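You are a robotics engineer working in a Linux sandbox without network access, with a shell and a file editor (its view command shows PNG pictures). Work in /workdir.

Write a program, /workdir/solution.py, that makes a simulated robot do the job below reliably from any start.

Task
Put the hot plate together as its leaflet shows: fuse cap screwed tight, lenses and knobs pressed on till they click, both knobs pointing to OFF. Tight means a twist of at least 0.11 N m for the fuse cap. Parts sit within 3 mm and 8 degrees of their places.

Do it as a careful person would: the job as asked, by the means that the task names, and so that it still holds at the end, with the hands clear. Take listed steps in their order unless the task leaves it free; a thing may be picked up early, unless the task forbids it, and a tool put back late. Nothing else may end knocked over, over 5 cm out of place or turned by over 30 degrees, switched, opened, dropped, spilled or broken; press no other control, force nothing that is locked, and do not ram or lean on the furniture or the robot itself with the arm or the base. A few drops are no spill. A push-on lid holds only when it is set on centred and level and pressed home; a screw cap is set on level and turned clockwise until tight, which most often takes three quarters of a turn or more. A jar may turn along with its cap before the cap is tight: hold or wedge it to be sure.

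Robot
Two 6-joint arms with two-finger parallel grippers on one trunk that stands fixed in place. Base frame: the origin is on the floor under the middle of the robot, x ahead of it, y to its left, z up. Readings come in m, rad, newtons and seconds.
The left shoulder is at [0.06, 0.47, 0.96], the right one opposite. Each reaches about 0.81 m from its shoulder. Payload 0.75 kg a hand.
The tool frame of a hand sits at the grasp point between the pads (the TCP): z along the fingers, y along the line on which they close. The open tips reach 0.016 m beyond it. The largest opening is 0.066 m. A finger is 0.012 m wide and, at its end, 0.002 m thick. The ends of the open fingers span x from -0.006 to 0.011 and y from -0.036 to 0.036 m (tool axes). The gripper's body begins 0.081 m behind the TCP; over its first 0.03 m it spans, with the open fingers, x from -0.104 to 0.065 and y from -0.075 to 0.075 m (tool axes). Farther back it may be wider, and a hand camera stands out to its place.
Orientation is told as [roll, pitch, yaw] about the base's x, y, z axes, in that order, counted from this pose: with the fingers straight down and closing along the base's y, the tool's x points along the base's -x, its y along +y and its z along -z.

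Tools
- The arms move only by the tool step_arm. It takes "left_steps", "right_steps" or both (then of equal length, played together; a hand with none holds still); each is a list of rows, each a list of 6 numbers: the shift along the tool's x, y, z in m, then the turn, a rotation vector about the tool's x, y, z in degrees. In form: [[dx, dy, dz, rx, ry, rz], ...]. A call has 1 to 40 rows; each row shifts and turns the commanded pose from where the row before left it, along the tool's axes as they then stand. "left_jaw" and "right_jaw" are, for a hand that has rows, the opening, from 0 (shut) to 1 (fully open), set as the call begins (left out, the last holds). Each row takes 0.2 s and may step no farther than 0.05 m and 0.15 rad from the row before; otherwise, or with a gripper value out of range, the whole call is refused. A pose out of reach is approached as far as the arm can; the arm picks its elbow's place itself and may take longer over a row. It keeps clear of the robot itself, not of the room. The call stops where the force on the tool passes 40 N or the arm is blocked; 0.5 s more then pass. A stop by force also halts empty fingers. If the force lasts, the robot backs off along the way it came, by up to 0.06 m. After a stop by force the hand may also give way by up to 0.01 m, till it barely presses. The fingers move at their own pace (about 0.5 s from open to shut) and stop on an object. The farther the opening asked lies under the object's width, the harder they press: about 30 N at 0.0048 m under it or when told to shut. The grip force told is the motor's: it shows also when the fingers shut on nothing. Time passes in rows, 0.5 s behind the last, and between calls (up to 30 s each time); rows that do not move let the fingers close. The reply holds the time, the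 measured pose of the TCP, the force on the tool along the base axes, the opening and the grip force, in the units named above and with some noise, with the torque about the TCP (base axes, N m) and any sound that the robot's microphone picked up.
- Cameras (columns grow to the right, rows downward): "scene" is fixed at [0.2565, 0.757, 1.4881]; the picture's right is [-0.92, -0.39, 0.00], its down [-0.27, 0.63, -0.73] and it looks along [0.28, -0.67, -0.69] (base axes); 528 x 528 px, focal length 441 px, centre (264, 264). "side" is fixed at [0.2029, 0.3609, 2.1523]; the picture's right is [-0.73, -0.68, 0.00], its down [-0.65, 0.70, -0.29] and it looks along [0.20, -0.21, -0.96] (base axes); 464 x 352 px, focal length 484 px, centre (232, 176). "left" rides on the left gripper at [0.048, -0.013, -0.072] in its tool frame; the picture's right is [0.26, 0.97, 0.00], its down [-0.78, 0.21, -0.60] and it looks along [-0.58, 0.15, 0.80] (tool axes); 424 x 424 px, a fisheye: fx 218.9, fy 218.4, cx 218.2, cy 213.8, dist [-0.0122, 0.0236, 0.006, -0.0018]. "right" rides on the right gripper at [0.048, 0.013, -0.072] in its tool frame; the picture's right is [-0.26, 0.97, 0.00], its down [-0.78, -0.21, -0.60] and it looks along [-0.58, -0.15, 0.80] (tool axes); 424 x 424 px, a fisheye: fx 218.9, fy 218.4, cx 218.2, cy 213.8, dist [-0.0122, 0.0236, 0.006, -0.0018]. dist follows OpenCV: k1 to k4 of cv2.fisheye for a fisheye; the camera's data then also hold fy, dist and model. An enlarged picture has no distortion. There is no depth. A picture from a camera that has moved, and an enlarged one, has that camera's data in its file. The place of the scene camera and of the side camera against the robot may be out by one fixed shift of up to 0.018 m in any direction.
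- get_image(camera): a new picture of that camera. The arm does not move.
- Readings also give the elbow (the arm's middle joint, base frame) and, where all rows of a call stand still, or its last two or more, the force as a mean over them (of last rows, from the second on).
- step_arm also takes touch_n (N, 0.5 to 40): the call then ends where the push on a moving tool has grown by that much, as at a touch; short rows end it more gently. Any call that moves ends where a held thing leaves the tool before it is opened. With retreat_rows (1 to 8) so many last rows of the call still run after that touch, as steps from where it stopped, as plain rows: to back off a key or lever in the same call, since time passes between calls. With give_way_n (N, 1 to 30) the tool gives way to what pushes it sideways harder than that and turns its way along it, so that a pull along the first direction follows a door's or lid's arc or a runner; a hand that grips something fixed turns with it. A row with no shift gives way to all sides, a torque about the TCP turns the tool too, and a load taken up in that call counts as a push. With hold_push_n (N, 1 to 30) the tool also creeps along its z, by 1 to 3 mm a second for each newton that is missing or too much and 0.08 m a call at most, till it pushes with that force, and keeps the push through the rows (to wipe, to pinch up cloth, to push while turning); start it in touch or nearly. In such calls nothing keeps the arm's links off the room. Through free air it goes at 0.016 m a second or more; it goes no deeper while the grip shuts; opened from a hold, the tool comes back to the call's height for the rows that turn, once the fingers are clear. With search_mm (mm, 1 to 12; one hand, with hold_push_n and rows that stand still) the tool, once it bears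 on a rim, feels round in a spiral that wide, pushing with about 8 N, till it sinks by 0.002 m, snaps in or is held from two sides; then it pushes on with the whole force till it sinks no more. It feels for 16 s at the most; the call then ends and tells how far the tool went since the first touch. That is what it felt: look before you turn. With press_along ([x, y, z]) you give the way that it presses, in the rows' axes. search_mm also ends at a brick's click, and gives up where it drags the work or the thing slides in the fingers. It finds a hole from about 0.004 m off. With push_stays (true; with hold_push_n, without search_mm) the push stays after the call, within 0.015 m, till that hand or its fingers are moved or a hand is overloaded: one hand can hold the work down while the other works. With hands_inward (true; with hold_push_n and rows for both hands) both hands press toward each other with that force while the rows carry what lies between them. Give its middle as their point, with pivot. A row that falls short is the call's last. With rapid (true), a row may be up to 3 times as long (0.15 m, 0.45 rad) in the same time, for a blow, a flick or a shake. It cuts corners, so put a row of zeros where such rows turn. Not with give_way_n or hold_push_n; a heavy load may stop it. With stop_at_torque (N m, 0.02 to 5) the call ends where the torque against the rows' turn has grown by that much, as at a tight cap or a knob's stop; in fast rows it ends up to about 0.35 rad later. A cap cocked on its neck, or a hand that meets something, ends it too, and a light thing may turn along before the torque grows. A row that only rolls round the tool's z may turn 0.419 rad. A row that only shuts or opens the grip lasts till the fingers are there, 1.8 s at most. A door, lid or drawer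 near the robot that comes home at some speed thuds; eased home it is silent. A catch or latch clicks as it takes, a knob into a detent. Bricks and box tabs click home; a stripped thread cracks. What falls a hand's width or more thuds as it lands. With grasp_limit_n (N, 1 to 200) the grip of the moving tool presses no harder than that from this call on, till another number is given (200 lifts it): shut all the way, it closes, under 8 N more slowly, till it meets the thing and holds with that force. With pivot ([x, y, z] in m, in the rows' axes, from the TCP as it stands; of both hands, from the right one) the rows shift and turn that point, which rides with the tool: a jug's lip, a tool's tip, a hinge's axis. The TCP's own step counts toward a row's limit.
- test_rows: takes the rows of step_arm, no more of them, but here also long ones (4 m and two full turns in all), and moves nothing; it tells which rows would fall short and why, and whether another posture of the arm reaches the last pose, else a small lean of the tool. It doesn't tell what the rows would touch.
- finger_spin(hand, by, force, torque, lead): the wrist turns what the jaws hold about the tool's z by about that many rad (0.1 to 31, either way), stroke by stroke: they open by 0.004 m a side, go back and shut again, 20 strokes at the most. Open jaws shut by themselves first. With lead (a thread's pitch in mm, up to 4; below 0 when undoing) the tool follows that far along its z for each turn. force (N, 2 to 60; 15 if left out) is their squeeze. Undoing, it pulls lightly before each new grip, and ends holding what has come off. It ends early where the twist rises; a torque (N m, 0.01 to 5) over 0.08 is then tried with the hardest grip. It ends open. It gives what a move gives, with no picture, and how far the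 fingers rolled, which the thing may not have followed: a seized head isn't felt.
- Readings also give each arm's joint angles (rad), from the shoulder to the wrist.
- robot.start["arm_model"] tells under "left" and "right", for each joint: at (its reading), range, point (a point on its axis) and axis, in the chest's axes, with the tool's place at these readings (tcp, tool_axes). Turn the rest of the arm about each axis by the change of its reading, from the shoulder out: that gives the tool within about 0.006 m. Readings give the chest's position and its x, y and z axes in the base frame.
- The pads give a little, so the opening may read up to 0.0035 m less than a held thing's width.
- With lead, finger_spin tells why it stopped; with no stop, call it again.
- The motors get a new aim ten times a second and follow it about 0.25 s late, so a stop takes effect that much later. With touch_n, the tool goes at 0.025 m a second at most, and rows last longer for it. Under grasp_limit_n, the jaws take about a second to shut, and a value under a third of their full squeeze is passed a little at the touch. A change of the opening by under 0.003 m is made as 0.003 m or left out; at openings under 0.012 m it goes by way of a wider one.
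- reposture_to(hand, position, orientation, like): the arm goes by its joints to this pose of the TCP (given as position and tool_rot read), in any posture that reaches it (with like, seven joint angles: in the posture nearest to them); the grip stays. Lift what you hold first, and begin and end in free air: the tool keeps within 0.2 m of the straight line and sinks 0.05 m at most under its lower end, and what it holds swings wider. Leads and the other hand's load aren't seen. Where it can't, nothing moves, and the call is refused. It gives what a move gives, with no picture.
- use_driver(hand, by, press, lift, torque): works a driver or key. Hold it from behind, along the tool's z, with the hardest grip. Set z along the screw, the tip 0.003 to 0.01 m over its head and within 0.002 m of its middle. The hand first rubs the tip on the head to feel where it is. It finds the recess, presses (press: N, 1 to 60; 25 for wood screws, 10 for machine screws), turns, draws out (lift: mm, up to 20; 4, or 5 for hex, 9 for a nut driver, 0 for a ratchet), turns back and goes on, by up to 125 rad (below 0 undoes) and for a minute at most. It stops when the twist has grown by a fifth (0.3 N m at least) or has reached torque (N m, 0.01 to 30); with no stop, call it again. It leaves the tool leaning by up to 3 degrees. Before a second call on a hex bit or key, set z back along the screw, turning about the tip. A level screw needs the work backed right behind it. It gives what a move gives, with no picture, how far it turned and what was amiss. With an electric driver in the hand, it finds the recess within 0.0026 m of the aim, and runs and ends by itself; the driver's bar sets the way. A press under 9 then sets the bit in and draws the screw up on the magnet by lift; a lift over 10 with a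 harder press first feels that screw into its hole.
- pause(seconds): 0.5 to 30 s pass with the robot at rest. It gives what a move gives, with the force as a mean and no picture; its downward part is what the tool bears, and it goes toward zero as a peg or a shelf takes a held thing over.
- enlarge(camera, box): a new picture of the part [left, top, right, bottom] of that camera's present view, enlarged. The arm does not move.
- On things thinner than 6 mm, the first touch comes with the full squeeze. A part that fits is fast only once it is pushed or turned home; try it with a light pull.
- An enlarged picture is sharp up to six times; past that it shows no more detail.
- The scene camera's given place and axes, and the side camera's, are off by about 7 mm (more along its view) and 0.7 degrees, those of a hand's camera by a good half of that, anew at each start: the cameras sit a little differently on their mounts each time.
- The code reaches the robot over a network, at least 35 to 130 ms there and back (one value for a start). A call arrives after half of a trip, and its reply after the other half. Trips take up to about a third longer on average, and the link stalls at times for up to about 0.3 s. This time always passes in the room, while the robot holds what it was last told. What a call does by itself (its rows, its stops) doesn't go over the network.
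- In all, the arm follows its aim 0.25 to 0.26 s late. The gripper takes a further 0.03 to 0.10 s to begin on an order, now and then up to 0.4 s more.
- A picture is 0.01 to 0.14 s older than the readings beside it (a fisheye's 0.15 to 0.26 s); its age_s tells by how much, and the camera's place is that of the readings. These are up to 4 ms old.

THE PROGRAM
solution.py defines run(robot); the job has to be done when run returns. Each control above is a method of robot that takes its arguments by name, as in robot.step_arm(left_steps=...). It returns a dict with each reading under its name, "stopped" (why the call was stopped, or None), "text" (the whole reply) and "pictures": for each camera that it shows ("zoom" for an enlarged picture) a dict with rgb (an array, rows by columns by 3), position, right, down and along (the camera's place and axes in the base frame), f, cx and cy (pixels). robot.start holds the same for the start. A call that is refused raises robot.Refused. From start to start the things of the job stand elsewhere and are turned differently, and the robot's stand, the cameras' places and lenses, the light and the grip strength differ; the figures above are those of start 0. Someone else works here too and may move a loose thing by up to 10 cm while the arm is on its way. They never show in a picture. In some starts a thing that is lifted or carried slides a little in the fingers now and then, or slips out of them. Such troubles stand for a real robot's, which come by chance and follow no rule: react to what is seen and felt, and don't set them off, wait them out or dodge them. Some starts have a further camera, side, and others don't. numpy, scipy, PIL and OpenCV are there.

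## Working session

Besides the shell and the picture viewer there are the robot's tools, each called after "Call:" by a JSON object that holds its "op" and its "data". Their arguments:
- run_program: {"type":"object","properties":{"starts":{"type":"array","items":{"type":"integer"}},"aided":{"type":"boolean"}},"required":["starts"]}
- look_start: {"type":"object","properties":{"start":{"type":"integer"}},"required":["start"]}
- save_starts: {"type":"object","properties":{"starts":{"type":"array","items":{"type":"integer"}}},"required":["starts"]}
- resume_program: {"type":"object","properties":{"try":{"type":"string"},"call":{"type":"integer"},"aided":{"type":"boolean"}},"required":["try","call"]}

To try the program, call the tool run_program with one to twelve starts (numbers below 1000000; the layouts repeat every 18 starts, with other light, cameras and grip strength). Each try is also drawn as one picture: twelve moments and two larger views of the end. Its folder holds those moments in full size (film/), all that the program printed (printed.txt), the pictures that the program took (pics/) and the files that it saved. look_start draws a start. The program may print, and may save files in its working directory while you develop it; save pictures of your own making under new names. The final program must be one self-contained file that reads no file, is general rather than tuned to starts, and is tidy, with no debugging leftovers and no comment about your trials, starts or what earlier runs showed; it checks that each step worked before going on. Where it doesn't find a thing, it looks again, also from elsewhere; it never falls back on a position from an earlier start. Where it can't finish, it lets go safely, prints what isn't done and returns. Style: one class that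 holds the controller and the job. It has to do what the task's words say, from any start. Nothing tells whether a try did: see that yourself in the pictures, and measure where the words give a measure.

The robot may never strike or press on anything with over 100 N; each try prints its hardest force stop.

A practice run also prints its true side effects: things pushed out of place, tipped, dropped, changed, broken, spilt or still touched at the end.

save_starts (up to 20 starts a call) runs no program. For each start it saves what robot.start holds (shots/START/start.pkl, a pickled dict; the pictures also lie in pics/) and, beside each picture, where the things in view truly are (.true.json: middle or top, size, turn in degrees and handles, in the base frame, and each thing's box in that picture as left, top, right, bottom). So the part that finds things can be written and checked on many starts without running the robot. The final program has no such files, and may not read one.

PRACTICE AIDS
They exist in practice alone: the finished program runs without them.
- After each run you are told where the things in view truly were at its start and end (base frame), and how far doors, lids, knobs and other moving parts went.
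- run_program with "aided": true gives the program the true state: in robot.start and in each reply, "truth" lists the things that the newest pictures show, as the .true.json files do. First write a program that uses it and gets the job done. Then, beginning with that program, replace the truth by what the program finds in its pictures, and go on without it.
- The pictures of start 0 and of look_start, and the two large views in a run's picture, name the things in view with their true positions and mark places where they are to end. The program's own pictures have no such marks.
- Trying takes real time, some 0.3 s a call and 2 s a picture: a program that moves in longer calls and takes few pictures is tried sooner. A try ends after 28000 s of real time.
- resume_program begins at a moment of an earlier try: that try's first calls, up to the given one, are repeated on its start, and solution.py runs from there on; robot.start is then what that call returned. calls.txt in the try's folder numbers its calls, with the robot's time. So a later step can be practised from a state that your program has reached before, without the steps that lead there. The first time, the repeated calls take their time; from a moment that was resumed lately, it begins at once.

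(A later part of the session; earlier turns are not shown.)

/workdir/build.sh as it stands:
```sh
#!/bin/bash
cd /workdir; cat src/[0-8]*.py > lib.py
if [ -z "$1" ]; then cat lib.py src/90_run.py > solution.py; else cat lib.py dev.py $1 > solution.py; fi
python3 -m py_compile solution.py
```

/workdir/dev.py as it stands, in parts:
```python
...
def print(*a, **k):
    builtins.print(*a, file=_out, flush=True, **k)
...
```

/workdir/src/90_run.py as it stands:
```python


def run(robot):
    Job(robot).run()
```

```bash
cd /workdir; python3 - <<'E'
import glob,re
early={'025_start50':721,'025_start53':722,'025_start57':752,'027_start46':736,'028_start86':'e','031_start116':'e'}
for run in sorted(glob.glob('runs/02[578]_*'))+['runs/031_start116']:
    t=open(run+'/out.txt').read(); f=t[t.index('===== fuse t'):t.index('===== fuse cap')]; c=t[t.index('===== fuse cap'):].split('===== red')[0]
    L=lambda b:' / '.join(re.findall(r'lowered (.*)',b)[-2:])
    print(run[5:].ljust(13),str(early.get(run[5:],'')).ljust(4),'fuse',L(f).ljust(24),'| cap',L(c).ljust(46),'seat',re.findall(r'seat #\d+ s\S+ (\S+ \S+ \S+)',c)[-2:])
E
```

```text
025_start50   721  fuse -0.3 -0.7 0.7 F 8.6      | cap -0.3 -0.6 0.6 F 6.7                            seat ['-0.3 -0.0 0.8', '-0.8 0.6 -2.5']
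025_start53   722  fuse 1.1 1.7 0.4 F 11.7       | cap -0.2 -0.2 2.2 F 2.0                            seat ['-0.5 -0.7 0.8', '-0.3 -0.2 -2.8']
025_start56        fuse 0.2 1.0 0.3 F 6.2        | cap 1.7 -2.3 0.3 F 9.6                             seat ['-0.3 -0.0 0.7', '-0.2 0.0 -3.8']
025_start57   752  fuse 0.2 -0.2 1.1 F 4.8       | cap 0.6 -0.2 3.3 F 10.7                            seat ['-0.4 0.7 0.5', '-0.3 0.4 -3.1']
025_start65        fuse 1.7 -0.8 -1.4 F 11.7     | cap 0.8 0.5 0.6 F 10.8                             seat ['0.8 0.4 0.3', '-0.4 0.3 -3.0']
027_start30        fuse 0.2 0.6 0.5 F 3.4        | cap -0.5 1.5 0.9 F 11.4                            seat ['-0.5 -0.4 1.4', '-0.0 -0.1 -4.0']
027_start46   736  fuse 1.0 -0.4 -0.1 F 3.4      | cap 1.0 -1.5 4.0 F 6.9 / 2.0 -2.8 2.7 F 10.9       seat ['0.9 0.4 0.8', '0.2 0.9 -2.2']
027_start53        fuse 0.9 0.6 33.7 F 8.2 / 1.2 0.8 1.1 F 4.6 | cap 0.4 -0.3 -0.0 F 10.7                           seat ['0.3 -0.2 -0.3', '-0.3 -0.2 -3.1']
027_start58        fuse 1.6 0.3 1.2 F 8.1        | cap 0.6 -0.0 2.8 F 5.9                             seat ['0.4 0.5 1.0', '-0.3 0.0 -3.1']
028_start72        fuse 2.2 -0.3 -0.1 F 5.6      | cap -0.0 0.1 0.3 F 10.7                            seat ['-0.3 -0.2 0.4', '-0.3 0.3 -4.2']
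028_start74        fuse 0.8 1.6 -0.4 F 6.0       | cap 2.2 -2.4 4.6 F 6.3 / 1.5 -1.4 3.3 F 9.3        seat ['1.2 -0.3 0.6', '-0.1 -0.0 -4.0']
028_start75        fuse 1.2 -0.8 0.8 F 4.2       | cap 1.6 -1.1 -0.1 F 6.7                            seat ['-0.1 0.1 0.6', '0.0 0.2 -4.4']
028_start77        fuse 0.7 -2.1 35.8 F 13.0 / 0.7 -0.2 -0.1 F 8.3 | cap 1.3 -0.4 2.8 F 3.4                             seat ['-0.0 1.1 1.9', '-0.3 0.2 -3.0']
028_start79        fuse 1.4 -2.8 -0.2 F 12.2     | cap 2.3 -1.7 3.1 F 13.2 / 0.8 -0.7 2.9 F 9.3       seat ['-0.5 1.2 1.1', '-0.5 0.3 -2.8']
028_start83        fuse 0.6 -0.9 1.1 F 1.2       | cap 0.2 -0.0 0.1 F 11.7                            seat ['-0.2 -0.1 0.2', '-0.4 0.4 -3.0']
028_start86   e    fuse -0.1 0.3 0.2 F 5.5       | cap 0.3 0.1 0.3 F 12.0                             seat ['-0.2 -0.1 1.2', '-0.8 0.5 -2.8']
028_start87        fuse -0.1 0.5 0.4 F 7.6       | cap 0.5 0.6 2.2 F 3.9                              seat ['-0.4 0.1 0.9', '0.0 -0.1 -3.7']
031_start116  e    fuse 0.7 0.5 -0.2 F 9.2       | cap 0.6 0.4 2.7 F 1.0 / 1.0 -0.7 -0.3 F 8.3        seat ['1.1 0.1 -0.5', '-0.1 -0.5 -2.2']
```

```bash
cd /workdir && ./build.sh && cmp solution.py tmp/final_a.py && echo SAME && python3 lint.py; wc -l solution.py; ls
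```

```text
SAME
unused def __init__
kw once default
kw once borderValue
kw once indexing
kw once rcond
undefined set()
1757 solution.py
__pycache__
b.py
ba0.py
ba1.py
build.sh
dev.py
dev_names.py
e0.py
e1.py
e10.py
e11.py
e12.py
e13.py
e14.py
e15.py
e2.py
e3.py
e4.py
e5.py
e6.py
e7.py
e8.py
e9.py
edit.py
err0.py
exp_base.py
exp_common.py
exp_lib.py
fing.py
fit0.py
full.py
k.py
k2.py
kin0.py
lib.py
lint.py
logs.py
meas.py
meas2.py
meas3.py
meas4.py
mkres.py
mont.py
o.sh
p1.py
p2.py
p3.py
pics
plateshow.py
plot.py
runs
shots
show.py
solution.py
src
start0
t1.py
t10.py
t11.py
t12.py
t13.py
t14.py
t15.py
t16.py
t17.py
t18.py
t19.py
t2.py
t20.py
t21.py
t22.py
t23.py
t24.py
t25.py
t26.py
t27.py
t28.py
t29.py
t3.py
t30.py
t31.py
t32.py
t33.py
t34.py
t35.py
t36.py
t37.py
t38.py
t39.py
t4.py
t40.py
t5.py
t6.py
t7.py
t8.py
t9.py
tmp
vis0.py
```

```bash
cd /workdir && ls runs | tail -30; ls runs/032_start126; cat runs/032_start126/out.txt 2>/dev/null | head -80; cat runs/032_start126/printed.txt | tail -30
```

```text
029_start99
030_start108
030_start110
030_start111
030_start112
030_start119
030_start121
031_start113
031_start114
031_start115
031_start116
031_start117
031_start118
031_start120
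031_start122
031_start123
031_start125
032_start124
032_start126
032_start127
032_start128
032_start137
032_start140
032_start143
032_start271828
032_start31415
032_start500003
032_start777777
032_start999983
033_start53
calls.txt
film
film.png
pics
printed.txt
solution.py
green lens: it lies otherwise than was thought
The hot plate is put together.
```

```bash
cd /workdir && ls src && wc -l src/* && grep -n "def " src/*.py | sed -n 1,200p
```

```text
00_head.py
10_geom.py
15_shapes.py
20_vision.py
30_robot.py
35_find.py
40_plan.py
50_handle.py
60_job.py
90_run.py
   59 src/00_head.py
  100 src/10_geom.py
  210 src/15_shapes.py
  269 src/20_vision.py
  363 src/30_robot.py
  171 src/35_find.py
  141 src/40_plan.py
  349 src/50_handle.py
   91 src/60_job.py
    4 src/90_run.py
 1757 total
src/10_geom.py:3:def altered(record, **changes):
src/10_geom.py:7:def unit(v):
src/10_geom.py:11:def pose(position=(0, 0, 0), turn=(0, 0, 0)):
src/10_geom.py:20:def inverse(T):
src/10_geom.py:24:def carry(T, points):
src/10_geom.py:28:def carry_edges(T, edges):
src/10_geom.py:32:def nudge(T, step):
src/10_geom.py:37:def gap(T, start):
src/10_geom.py:42:def sensitivity(function, values):
src/10_geom.py:48:def raised(T, height):
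src/10_geom.py:52:def leaning(position, heading, tilt):
src/10_geom.py:57:def wrap(angle):
src/10_geom.py:61:def ring(radius, z=0., n=24, centre=(0, 0)):
src/10_geom.py:68:def rectangle(centre, half, spacing, z=0.):
src/10_geom.py:79:def arm_forward(arm, q):
src/10_geom.py:88:def arm_inverse(arm, T):
src/15_shapes.py:3:def make_shape(kind, profile, rims, grips, tilts, **more):
src/15_shapes.py:24:def bowl_shape(size):
src/15_shapes.py:35:def element_shape(size):
src/15_shapes.py:46:def make_shapes():
src/15_shapes.py:66:def turned_edges(shape, eye):
src/15_shapes.py:89:def element_edges(shape, eye):
src/15_shapes.py:111:def element_marks(shape, eye):
src/15_shapes.py:133:def part_edges(shape, T, view):
src/15_shapes.py:138:def tool_points(opening):
src/15_shapes.py:153:def cells(points):
src/15_shapes.py:159:def paint(levels, points):
src/15_shapes.py:166:def fixed_levels(bench):
src/15_shapes.py:183:def attitudes(shape):
src/15_shapes.py:185:    def tipped(tilt, count):
src/15_shapes.py:196:def at_rest(shape, T, eye, floor_under):
src/20_vision.py:3:def make_view(picture):
src/20_vision.py:12:def to_pixels(view, q):
src/20_vision.py:21:def project(view, points):
src/20_vision.py:25:def sample(image, pixels, border=np.nan):
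src/20_vision.py:32:def paleness(rgb):
src/20_vision.py:36:def normals(view, points, along, toward):
src/20_vision.py:45:def seek_edges(view, image, at, n, reach, least, signed=True):
src/20_vision.py:67:def slopes(view, points, n, origin):
src/20_vision.py:74:def edge_strength(view, image, blur, where, n, signed):
src/20_vision.py:85:def best_shift(view, image, at, n, reach, signed):
src/20_vision.py:95:def fit_outline(view, image, outline, start, prior, step=(0,) * 6, signed=True, coarse=False, least=4, finest=2.):
src/20_vision.py:135:def finger_edges(hand, opening):
src/20_vision.py:147:def plate_edges(covered=()):
src/20_vision.py:160:def plate_marks():
src/20_vision.py:168:def plate_guesses(view, places):
src/20_vision.py:189:def cover(mask, view, points):
src/20_vision.py:196:def spread_of(T, frame, shifts, turns):
src/20_vision.py:203:def pointer_angle(view, T):
src/20_vision.py:217:def element_angle(view, shape, T):
src/20_vision.py:226:def warmth(rgb):
src/20_vision.py:230:def tint(rgb, colour, wood):
src/20_vision.py:241:def spots(marked, backed, shape):
src/20_vision.py:246:    def mean(values, inner, outer, otherwise):
src/20_vision.py:260:def colour_agreement(view, shape, T, wood):
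src/30_robot.py:14:    def __init__(self, robot):
src/30_robot.py:35:    def make_arm(self, hand, first):
src/30_robot.py:51:    def plate(self, state=None):
src/30_robot.py:55:    def joint_errors(self, arm, q, state):
src/30_robot.py:61:    def tool(self, hand, state=None):
src/30_robot.py:66:    def camera(self, hand, state=None):
src/30_robot.py:70:    def joints_for(self, hand, T):
src/30_robot.py:76:    def place_of(self, part):
src/30_robot.py:82:    def floor_under(self, points):
src/30_robot.py:87:    def inset(self, points):
src/30_robot.py:91:    def opening(self, hand):
src/30_robot.py:96:    def read_joints(self, hand, reply):
src/30_robot.py:105:    def take_reading(self, reply):
src/30_robot.py:118:    def play(self, hand, aims, opening=None, rest=0, **options):
src/30_robot.py:152:    def lose(self, hand):
src/30_robot.py:160:    def follow(self, hand, path, least=0., **options):
src/30_robot.py:171:    def straight(self, hand, start, end, stride=.03):
src/30_robot.py:177:    def go(self, hand, T, stride=.03, **options):
src/30_robot.py:180:    def lifted(self, hand, T, level):
src/30_robot.py:186:    def travel(self, hand, T, **options):
src/30_robot.py:211:    def tare(self, hand):
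src/30_robot.py:216:    def park(self, hand):
src/30_robot.py:225:    def settle(self, hand, T, tolerance=1 * MM, point=TIP, height=1.):
src/30_robot.py:235:    def set_opening(self, hand, opening, **options):
src/30_robot.py:240:    def hidden_pixels(self, hand, view):
src/30_robot.py:259:    def picture(self, hand, about=None, radius=.03):
src/30_robot.py:274:    def absorb(self, jacobian, step, information):
src/30_robot.py:276:        def weight():
src/30_robot.py:288:    def match(self, view, body, edges, tries=12, **options):
src/30_robot.py:293:        def relative(state):
src/30_robot.py:313:    def match_plate(self, view, tries=12):
src/30_robot.py:321:    def match_fingers(self, hand):
src/30_robot.py:332:    def look(self, hand):
src/30_robot.py:349:    def find_plate(self, view):
src/35_find.py:4:    def fit_part(self, view, shape, T, prior):
src/35_find.py:9:        def outline(T):
src/35_find.py:25:    def fit_loose(self, view, shape, T, shifts, turns):
src/35_find.py:37:    def best_fit(self, view, shape, middle, expected=None):
src/35_find.py:47:    def note(self, part, fit):
src/35_find.py:57:    def top_view(self, view, height):
src/35_find.py:69:        def crossing(z):
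src/35_find.py:78:    def spots_for(self, view, shape):
src/35_find.py:89:    def identify(self, hand, view, shape, spot):
src/35_find.py:109:    def sight(self, hand, parts, most=4):
src/35_find.py:129:    def vantage(self, hand, x, y, z, heading, tilt):
src/35_find.py:133:    def locate_plate(self):
src/35_find.py:141:    def survey(self):
src/35_find.py:158:    def search(self, part):
src/40_plan.py:4:    def ground(self, without=None, margin=1):
src/40_plan.py:17:    def awkwardness(self, hand, poses, opening, ground):
src/40_plan.py:43:    def grasp_costs(self, shape, T, ground, spare):
src/40_plan.py:53:    def resting_places(self, part, ground):
src/40_plan.py:75:    def next_hop(self, part, seat):
src/40_plan.py:79:        def merged(costs):
src/40_plan.py:108:    def best_goal(self, hand, goal, free):
src/40_plan.py:118:    def best_stroke(self, part):
src/40_plan.py:129:    def best_lean(self, part, top):
src/50_handle.py:4:    def close_look(self, hand, part, doubt, anchor=True):
src/50_handle.py:14:    def check_place(self, hand, part):
src/50_handle.py:25:    def check_grip(self, hand, shifts, turns):
src/50_handle.py:41:    def free_opening(self, hand, part, T):
src/50_handle.py:49:    def take(self, hop):
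src/50_handle.py:52:        def grasp():
src/50_handle.py:86:    def lift(self, hand, height):
src/50_handle.py:94:    def push(self, hand, force, point, rest=None):
src/50_handle.py:101:    def lower(self, hand, goal, grip, entry):
src/50_handle.py:106:        def here():
src/50_handle.py:109:        def patience():
src/50_handle.py:125:    def bring(self, hand, goal, entry, free):
src/50_handle.py:139:    def set_in(self, hand, goal, entry):
src/50_handle.py:145:        def over(height):
src/50_handle.py:170:    def pins_off(self, part, seat):
src/50_handle.py:174:    def work_in(self, hand, goal):
src/50_handle.py:197:    def let_go(self, hand):
src/50_handle.py:207:    def put_aside(self, hand):
src/50_handle.py:218:    def move(self, hop, entry):
src/50_handle.py:234:    def snapped(self):
src/50_handle.py:237:    def press(self, hand, point, most, rocking=0):
src/50_handle.py:258:    def press_home(self, part, seat):
src/50_handle.py:278:    def straddle(self, hand, part, T):
src/50_handle.py:285:    def sweep(self, hand, poses, **options):
src/50_handle.py:288:    def stroke(self, hand, part, poses, squeeze, limit=np.inf):
src/50_handle.py:312:    def screw_tight(self, part, seat):
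src/50_handle.py:337:    def turn_to_off(self, part, seat):
src/60_job.py:4:    def check_seat(self, hand, part, seat):
src/60_job.py:16:    def at_seat(self, part, seat):
src/60_job.py:21:    def next_action(self, part, seat, entry):
src/60_job.py:47:    def back_off(self):
src/60_job.py:57:    def mount(self, name, seat, entry):
src/60_job.py:73:    def withdraw(self):
src/60_job.py:83:    def run(self):
src/90_run.py:3:def run(robot):
```

```bash
cd /workdir && cat src/00_head.py && cat src/50_handle.py
```

```text
"""Assembles the hot plate: bowls, heating elements, fuse, fuse cap, lamp lenses, knobs.

The hand cameras measure the hot plate in every picture; a Kalman filter turns that into
the arms' true poses. Parts are found by colour and followed by fitting their outlines.
Lengths are in metres, angles in radians, and a pose is a 4 x 4 matrix in the base frame.
"""
from types import SimpleNamespace as Record

import cv2
import numpy as np
from scipy.linalg import block_diag
from scipy.spatial.transform import Rotation

MM, DEG = 1e-3, np.pi / 180
X, Y, Z = np.eye(3)

# The arms.
HANDS = {'left': 1, 'right': -1}
JOINTS = [0, 1, 3, 4, 5, 6]
PLAY = np.array([3., 22., 7., 3., 4., 4.]) * 1e-3       # dead band of each joint
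FINE = np.array([.6, 1.2, 1.5, 3, 1.5, 5]) * 1e-3       # a joint is not corrected by less
STIFFNESS = np.array([50., 265., 300., 12., 45., 10.])  # N m per rad
LEAST_BEND = .25                                        # a straighter elbow cannot be steered
FULL_OPENING = 66 * MM
TIP = np.array([4.5, 0, 16]) * MM                       # between the fingers' ends, in the tool's frame
# Sections of a finger along the tool's z: z, least x, greatest x, thickness.
FINGER = np.array([[16, -.5, 9.5, 2], [-15, -11, 16, 16], [-40, -17, 20, 32], [-70, -17, 22, 36]]) * MM
# Straight edges of a fingertip: start, end, outward direction.
FINGER_EDGES = np.array([[(9.4, 0, 16), (-.4, 0, 16), (0, -1, 1)], [(-.4, 0, 16), (-7.45, 2, -4), (-1, -1, 0)],
                         [(9.45, 2.1, 16), (13.5, 11.05, -4), (1, 1, 1)]]) * MM
TRUNK = np.array([.171, .84])                           # x of the front and z of the top of the robot's own body
# Corners of the hand and wrist that the robot keeps 20 mm off its body.
HAND_CORNERS = np.array([(x, side * y, z) for x, y, z in ((4, 35, 10), (2, 52, -60), (33, 24, -95), (-85, 11, -121),
                                                          (-20, 15, -175), (12, 15, -175)) for side in (-1, 1)]) * MM

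# The hot plate and its parts board, from the middle of the plate's top; x runs to the back.
PLATE_HALF = np.array([135., 200.]) * MM
BOARD, TABLE = -60 * MM, -72 * MM
BOARD_MIDDLE, BOARD_HALF = np.array([-36., 0]) * MM, np.array([180., 420.]) * MM
TABLE_FRONT = -245 * MM
WELLS = {'large': (12 * MM, 96 * MM, 65 * MM), 'small': (12 * MM, -104 * MM, 53 * MM)}
STANDS = {'large': (30 * MM, 315 * MM), 'small': (30 * MM, -315 * MM)}
FUSE_RING = (-184 * MM, 20 * MM)
ROW = -100 * MM
LAMPS = (('red lens', 160 * MM), ('green lens', -36 * MM), ('red lens', -168 * MM))
SHAFTS = (96 * MM, -104 * MM)
FUSE_HOLDER = 22 * MM
TIGHT = .12                                     # N m over what the cap takes while it runs free
LEAST_TURN, MOST_TURN = 600 * DEG, 1600 * DEG   # of the fingers on the cap
# The leaflet's steps: the part, its seat, and how far over that it begins to go in.
STEPS = ([(size + ' bowl', (x, y, -22 * MM), 22 * MM) for size, (x, y, _) in WELLS.items()]
         + [(size + ' element', (x, y, -16 * MM), 16 * MM) for size, (x, y, _) in WELLS.items()]
         + [('fuse', (ROW, FUSE_HOLDER, -28 * MM), 36 * MM), ('fuse cap', (ROW, FUSE_HOLDER, 4 * MM), 16 * MM)]
         + [(name, (ROW, y, 0), 10 * MM) for name, y in LAMPS] + [('knob', (ROW, y, 0), 12 * MM) for y in SHAFTS])
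# Where the left hand looks from (the right one opposite): x, y, z, heading and tilt in degrees.
VANTAGES = ((-.11, .14, .22, -25, 15), (-.2, .1, .13, 5, 15), (-.2, .3, .16, 0, 15), (-.06, .3, .16, -20, 25),
            (.04, .31, .16, -20, 30), (-.1, .16, .12, -80, 20), (-.06, .05, .15, -35, 25), (-.14, .42, .15, 10, 15),
            (-.15, .2, .1, -30, 10), (-.16, 0, .1, -50, 15))
MAP_CORNER, MAP_CELL, MAP_SIZE = np.array([-.45, -.7]), 2 * MM, (450, 700)

    # ---------------------------------------------------------------- handling

    def close_look(self, hand, part, doubt, anchor=True):
        """A picture that shows a part well."""
        shape = part.shape
        if anchor or shape.large:
            view = self.look(hand)
        if shape.large:
            return view
        radius = np.hypot(shape.radius, shape.height / 2) + doubt
        return self.picture(hand, carry(self.place_of(part), shape.middle), radius)

    def check_place(self, hand, part):
        """Measures a loose part anew, whichever way up it is."""
        view = self.close_look(hand, part, 10 * MM)
        T = self.place_of(part)
        fit = self.best_fit(view, part.shape, carry(T, part.shape.height / 2 * Z), T)
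        stayed = np.linalg.norm(gap(fit.T, T)[:3]) < 5 * MM and fit.T[:3, 2] @ T[:3, 2] > .995
        if not (fit.sure or stayed and fit.share > .38 and (fit.colour is None or fit.colour > .3)):
            part.merit, part.hint = 0., True
            raise Setback('it is not where it was')
        self.note(part, fit)

    def check_grip(self, hand, shifts, turns):
        """Measures how the held part sits in the fingers; if it has slid, more widely."""
        part = self.arms[hand].held
        view = self.close_look(hand, part, 6 * MM)
        T, pads = self.place_of(part), self.tool(hand) @ pose(TIP - 3 * MM * Z)
        fits = [self.fit_part(view, part.shape, T, spread_of(T, pads, shifts, turns))]
        if fits[0].share < .55:
            for turn in (0, -15, 15, -35, 35):
                slid = pads @ pose(turn=turn * DEG * Y) @ inverse(pads) @ T
                fits.append(self.fit_part(view, part.shape, slid, spread_of(slid, pads, (4, .5, 4), (3, 10, 6))))
                fits[-1].merit -= .1
        fit = max(fits, key=lambda fit: fit.merit)
        if fit.share < .35:
            raise Setback('it cannot be made out in the fingers')
        part.in_hand = inverse(self.tool(hand)) @ fit.T

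    def free_opening(self, hand, part, T):
        """How far the fingers can open round a part with the tool at T, in the plate's frame."""
        ground = self.ground(part)
        for spare in np.array([7, 5, 3.5, 2.5]) * MM:
            if np.isfinite(self.awkwardness(hand, T[None], part.shape.width + 2 * spare + 2 * MM, ground)[0]):
                break
        return part.shape.width + 2 * spare

    def take(self, hop):
        hand, part, shape = hop.hand, hop.part, hop.part.shape

        def grasp():
            return self.plate() @ part.T @ hop.grasp

        planned = part.T @ hop.grasp
        part.tried.append((hand, planned))
        self.travel(hand, raised(grasp(), 45 * MM), opening=self.free_opening(hand, part, planned), rest=1)
        self.check_place(hand, part)
        shift, turn = np.linalg.norm(gap(part.T @ hop.grasp, planned).reshape(2, 3), axis=1)
        cramped = np.isinf(self.awkwardness(hand, (part.T @ hop.grasp)[None], self.opening(hand), self.ground(part))[0])
        if shift > (4 * MM if cramped else 10 * MM) or turn > 8 * DEG:
            raise Setback('it lies otherwise than was thought')
        clear = carry(self.place_of(part), shape.hull)[:, 2].max() + 7 * MM - carry(grasp(), TIP)[2]
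        self.go(hand, raised(grasp(), min(clear, 45 * MM)), rest=1)
        view, T = self.close_look(hand, part, 5 * MM, anchor=False), self.place_of(part)
        fit = self.fit_part(view, shape, T, spread_of(T, pose(T[:3, 3]), (1.5, 1.5, 1), (1, 1, 1.5)))
        if fit.share < .35:
            raise Setback('it is not where it was')
        self.note(part, fit)
        self.settle(hand, raised(grasp(), min(clear, 45 * MM)), 1.5 * MM, height=.3)
        for _ in range(2):
            self.go(hand, raised(grasp(), 2.5 * MM), stride=5 * MM)
            if (self.tool(hand) - grasp())[2, 3] < 8 * MM:
                break
        else:
            raise Setback('something is in the way of the fingers')
        self.settle(hand, grasp(), 1 * MM, height=.7)
        part.in_hand = inverse(self.tool(hand)) @ self.place_of(part)
        part.in_hand[1, 3] = inverse(hop.grasp)[1, 3]
        self.set_opening(hand, 0)
        if abs(self.opening(hand) - shape.width) > min(3 * MM, .6 * shape.width):
            self.set_opening(hand, self.free_opening(hand, part, planned))
            raise Setback('the fingers missed it')
        self.arms[hand].held = part

    def lift(self, hand, height):
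        """Raises a hand. It lets go of what does not come along."""
        start = self.tool(hand)
        self.go(hand, raised(start, height), stride=8 * MM, rest=1)
        if self.arms[hand].held and (self.tool(hand) - start)[2, 3] < .2 * height:
            self.let_go(hand)
            raise Setback('it is stuck')

    def push(self, hand, force, point, rest=None):
        """Makes a point of the tool push straight down where it is at the joint readings rest."""
        arm = self.arms[hand]
        rest = arm.q if rest is None else rest
        give = -force * sensitivity(lambda q: arm_forward(arm, q) @ pose(point), rest)[2] / STIFFNESS
        return self.play(hand, [rest + give + np.clip(2 * give, -PLAY / 2, PLAY / 2)], rest=2)

    def lower(self, hand, goal, grip, entry):
        """Lowers what is at grip in the tool's frame toward goal till something bears it.

        It is steered till it is in past the height entry. Tells its height over goal.
        """
        def here():
            return self.tool(hand) @ grip

        def patience():
            return 1.5 * MM if height < 3 * MM else 7 * MM if self.reading[hand + '_contact_force'][2] > 6 else 14 * MM

        height, owed = here()[2, 3] - goal[2, 3], 0.
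        while owed < patience() and height > -3 * MM:
            inside = height < entry - 5 * MM
            step = max(3 * MM, inside * (height - 3 * MM) / 3)
            target = raised(goal, height - step)
            target[:2, 3] += (.7 if inside else .3) * (here() - goal)[:2, 3]
            self.go(hand, target @ inverse(grip), least=FINE)
            if np.linalg.norm((here() - goal)[:2, 3]) > 12 * MM:
                raise Setback('the hand is pushed aside')
            sunk = height - (here()[2, 3] - goal[2, 3])
            height, owed = height - sunk, 0. if sunk > .6 * step else owed + step - sunk
        return height

    def bring(self, hand, goal, entry, free):
        """Carries the held part to over the place where it enters. Tells the goal as it can be reached."""
        part = self.arms[hand].held
        height = entry + (30 * MM if part.shape.large else 18 * MM)
        for _ in range(4):
            self.travel(hand, raised(self.plate() @ goal, height) @ inverse(part.in_hand), rest=1)
            self.check_grip(hand, (1.5, .5, 1.5), (3, 4, 5))
            goal = self.best_goal(hand, goal, free)
            if goal is None:
                raise Setback('it cannot be set in as it is held')
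            if np.linalg.norm(gap(self.plate() @ goal, self.place_of(part))[3:]) < 7 * DEG:
                break
        return goal

    def set_in(self, hand, goal, entry):
        """Lowers the held part onto or into its place, trying round about where it catches."""
        part = self.arms[hand].held
        plugged, capping = (entry > 0 and part.shape.kind == kind for kind in ('element', 'cap'))
        lip = 4 * MM if capping else entry  # the cap has room round the fuse, and fits closely only on the holder

        def over(height):
            return raised(self.plate() @ goal, height) @ inverse(part.in_hand)

        # Pins that land short of their holes are swung into them as the element gives in the fingers.
        short = -.8 * MM * plugged * unit(np.cross(self.tool(hand)[:3, 1], Z))
        for shift in np.vstack([np.zeros((2, 3)), ring(1.2 * MM, 0, 4)[0]]) + short:
            self.go(hand, over(entry + 10 * MM), stride=6 * MM)
            self.settle(hand, over(entry + 6 * MM), 1.5 * MM, part.in_hand[:3, 3], height=.3)
            self.check_grip(hand, (.8, .3, .8), (1, 1.5, 1))
            if capping:
                self.go(hand, over(lip + 6 * MM), stride=3 * MM)
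            self.settle(hand, pose(shift) @ over(lip + 3 * MM), .8 * MM, part.in_hand[:3, 3], height=.3)
            self.tare(hand)
            height = self.lower(hand, pose(shift) @ self.plate() @ goal, part.in_hand, lip)
            if plugged:
                return self.work_in(hand, goal)
            if 3.5 * MM < height < lip - 1 * MM:
                height = self.lower(hand, self.plate() @ goal, part.in_hand, lip)
            aside = np.linalg.norm((self.place_of(part) - self.plate() @ goal)[:2, 3])
            if height + capping * (aside - 1.3 * MM) < 3.5 * MM:
                return
            self.push(hand, 0, TIP)
            self.go(hand, raised(self.tool(hand), entry + 10 * MM - height), stride=4 * MM)
        raise Setback('it does not go in')

    def pins_off(self, part, seat):
        """How far an element's pins are from their place."""
        return carry(inverse(self.plate() @ seat) @ self.place_of(part), part.shape.pins) - part.shape.pins

    def work_in(self, hand, goal):
        """Draws and swings an element, bearing on it lightly, till its pins drop into their holes; then centres it."""
        part, start, trim = self.arms[hand].held, self.tool(hand), np.zeros(6)
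        for _ in range(9):
            self.check_grip(hand, (1, .5, 1), (2, 5, 2))
            seat, miss = self.plate() @ goal, self.pins_off(part, goal)
            _, aside, height = carry(inverse(seat), self.place_of(part)[:3, 3])
            if miss[2] > 6 * MM:
                trim -= np.r_[seat[:3, :2] @ [miss[0], .5 * aside], (miss[1] - .5 * aside) / part.shape.pins[0] * Z]
                trim = np.clip(trim, *np.outer([-1, 1], [7 * MM] * 3 + [6 * DEG] * 3))
                for swing in (2, -2, 0):
                    hub = nudge(start @ pose(TIP), trim + np.r_[0, 0, 0, swing * DEG * Z])
                    self.push(hand, 5, TIP, self.joints_for(hand, hub @ pose(-TIP)))
            elif abs(aside) > 1.3 * MM or height > 3 * MM:
                self.push(hand, 0, TIP)
                swing = np.r_[-aside * seat[:3, 1] + (3 * MM - height) * Z, aside / part.shape.pins[0] * Z]
                hub = nudge(self.tool(hand) @ pose(TIP), swing)
                for _ in range(2):
                    self.go(hand, hub @ pose(-TIP), least=FINE)
                self.lower(hand, raised(hub, -3 * MM), pose(TIP), 0.)
            else:
                return

    def let_go(self, hand):
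        arm = self.arms[hand]
        part = arm.held
        self.push(hand, 1.5, TIP)
        part.T = inverse(self.plate()) @ self.place_of(part)
        here, arm.held = self.tool(hand), None
        self.set_opening(hand, self.free_opening(hand, part, inverse(self.plate()) @ here))
        for height in (4, 12, 35):
            self.go(hand, raised(here, height * MM), stride=8 * MM)

    def put_aside(self, hand):
        """Sets the held part down where there is room."""
        part = self.arms[hand].held
        for place in [part.T, *self.resting_places(part, self.ground(part))]:
            goal = self.best_goal(hand, place, False)
            if goal is not None:
                self.travel(hand, raised(self.plate() @ goal, 12 * MM) @ inverse(part.in_hand), rest=1)
                self.lower(hand, self.plate() @ goal, part.in_hand, 0.)
                return self.let_go(hand)
        raise Setback('there is no place to set it down')

    def move(self, hop, entry):
        """Takes a part and sets it down at the hop's goal."""
        hand, part = hop.hand, hop.part
        self.take(hop)
        if hop.final and part.shape.kind == 'element' and np.all(abs(self.pins_off(part, hop.goal)) < 7 * MM):
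            self.work_in(hand, hop.goal)
        else:
            self.lift(hand, 30 * MM)
            self.set_in(hand, self.bring(hand, hop.goal, entry, part.shape.kind != 'element'), entry)
        if hop.final and part.shape.kind in ('lens', 'knob'):
            self.press(hand, part.in_hand[:3, 3], 24)
        self.let_go(hand)
        part.tried = []

    # ---------------------------------------------------------------- making fast

    def snapped(self):
        return [sound for sound in ['pop', *self.sounds] if sound in ('snap', 'pop')][-1] == 'snap'

    def press(self, hand, point, most, rocking=0):
        """Pushes down harder and harder, without drifting aside, till it snaps or something gives way.

        At the full force it then rocks for so many steps.
        """
        arm, start = self.arms[hand], carry(self.tool(hand), point)
        rest, trim, force = arm.q, np.zeros(3), 4.
        ease, level = np.diag([1, 0, 0, 2, 2, 0]), sensitivity(lambda q: arm_forward(arm, q) @ pose(point), rest)[:2]
        sideways = ease @ np.linalg.pinv(level @ ease)  # the waist and the wrist make up for drift
        for count in range(int(most / 2.5) + rocking):
            drift = carry(self.tool(hand), point) - start
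            if self.snapped() or drift[2] < -3 * MM or np.linalg.norm(drift[:2]) > 5 * MM:
                break
            hard = self.reading[hand + '_contact_force'][2] > most
            force += -1 if hard else 2.5
            trim -= .7 * drift
            rock = .9 * MM * np.array([np.cos(count), np.sin(count)]) * (count > most / 2.5)
            centred = rest + sideways @ (trim[:2] + rock)
            if hard and not rocking or not self.push(hand, min(force, most + 6), point, centred):
                break

    def press_home(self, part, seat):
        """Presses on a part's top with shut fingers till it clicks."""
        hand, top = self.best_lean(part, carry(seat, part.shape.height * Z))
        grip = pose(TIP + 4 * MM * X * min(1, np.arccos(min(1, -top[2, 2])) / .1))
        self.travel(hand, raised(self.plate() @ top, 12 * MM) @ inverse(grip), opening=0, rest=1)
        self.look(hand)
        for shift in np.vstack([np.zeros(3), ring(1.2 * MM, 0, 4)[0]]):
            goal = pose(shift) @ self.plate() @ top
            self.settle(hand, raised(goal, 5 * MM) @ inverse(grip), 1 * MM, height=.3)
            self.tare(hand)
            if self.lower(hand, goal, grip, 0.) < -2.5 * MM:
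                break
            self.press(hand, grip[:3, 3], 31, rocking=8)
            self.push(hand, 1.5, grip[:3, 3])
            self.go(hand, raised(self.tool(hand), 10 * MM), stride=5 * MM)
            if self.snapped():
                break
        self.go(hand, raised(self.tool(hand), 30 * MM), stride=8 * MM, opening=part.shape.width + 20 * MM)
        return hand

    def straddle(self, hand, part, T):
        """Brings the open fingers round a part that stands on the hot plate."""
        self.travel(hand, raised(self.plate() @ T, 30 * MM), opening=part.shape.width + 14 * MM, rest=1)
        self.look(hand)
        self.settle(hand, raised(self.plate() @ T, 20 * MM), 2 * MM, height=.3)
        self.go(hand, raised(self.plate() @ T, 3 * MM), stride=6 * MM)

    def sweep(self, hand, poses, **options):
        return self.follow(hand, [self.joints_for(hand, self.plate() @ T) for T in poses], **options)

    def stroke(self, hand, part, poses, squeeze, limit=np.inf):
        """Grips at the first pose, unless squeeze is 0, turns through the others and opens.

        Tells the twist after every third pose. It ends where that passes limit, before the pads roll off.
        """
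        self.look(hand)
        self.settle(hand, self.plate() @ poses[0], 1.2 * MM)
        self.tare(hand)
        if squeeze:
            self.set_opening(hand, 0, grasp_limit_n=squeeze)
        twists, gripped = [], not squeeze or abs(self.opening(hand) - part.shape.width) < 3 * MM
        for first in range(1, len(poses), 3):
            gripped = gripped and self.sweep(hand, raised(poses[first:first + 3], -.5 * MM), rest=2)
            twists.append((Z - self.tool(hand)[:3, 2]) / 2 @ self.reading[hand + '_torque'])
            astray = carry(self.tool(hand), TIP) - carry(self.plate() @ poses[first:first + 3][-1], TIP)
            if not gripped or twists[-1] > limit or np.linalg.norm(astray) > 5 * MM:
                break
        if not gripped:
            self.lift(hand, 25 * MM)
        self.set_opening(hand, part.shape.width + 14 * MM, grasp_limit_n=200)
        if not gripped:
            raise Setback('the fingers slid off it')
        return twists

    def screw_tight(self, part, seat):
        """Turns the cap clockwise till it holds against the fingers in several strokes running.

        A first stroke with open fingers tells what the arm's own friction reads as.
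        """
        part.T = raised(seat, -2 * MM)
        hand, poses = self.best_stroke(part)
        self.straddle(hand, part, poses[0])
        twists = self.stroke(hand, part, poses, 0)
        free, held, squeeze = list(twists), 0, 22.
        while not part.tight and part.turned < MOST_TURN:
            self.sweep(hand, poses[:3 * len(twists)][::-1])
            limit = np.median(free) + TIGHT
            twists = self.stroke(hand, part, poses, squeeze, limit)
            part.turned += 30 * DEG * len(twists)
            free += [twist for twist in twists if twist < limit]
            held = (held if len(twists) < 3 else 0) + 1 if twists[-1] > limit else 0
            excess = twists[-1] - limit + TIGHT
            part.tight = held >= (2 if excess > 2 * TIGHT else 3) and part.turned > LEAST_TURN
            if held > 1 or part.turned > 1.7 * LEAST_TURN:
                squeeze = min(squeeze * np.clip(2.3 * TIGHT / max(excess, .01), 1, 1.35), 60)
        self.lift(hand, 35 * MM)
        part.T = raised(seat, -3 * MM)
        return hand

    def turn_to_off(self, part, seat):
        """Turns a knob back by what its line is off, and by what the fingers lose."""
        off = np.arctan2(part.T[1, 0], part.T[0, 0])
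        part.T = seat @ pose(turn=off * Z)
        hand, poses = self.best_stroke(part)
        turn = -np.sign(off) * min(abs(off) + 3 * DEG, 10 * DEG * (len(poses) - 1))
        spare = int((len(poses) - 1 - abs(turn) / (10 * DEG)) / 2)
        first = poses[spare if off > 0 else -1 - spare]
        self.straddle(hand, part, first)
        turns = [seat @ pose(turn=angle * Z) @ inverse(seat) for angle in np.linspace(0, turn, 4)]
        self.stroke(hand, part, np.array(turns) @ first, 200)
        self.lift(hand, 35 * MM)
        return hand
```

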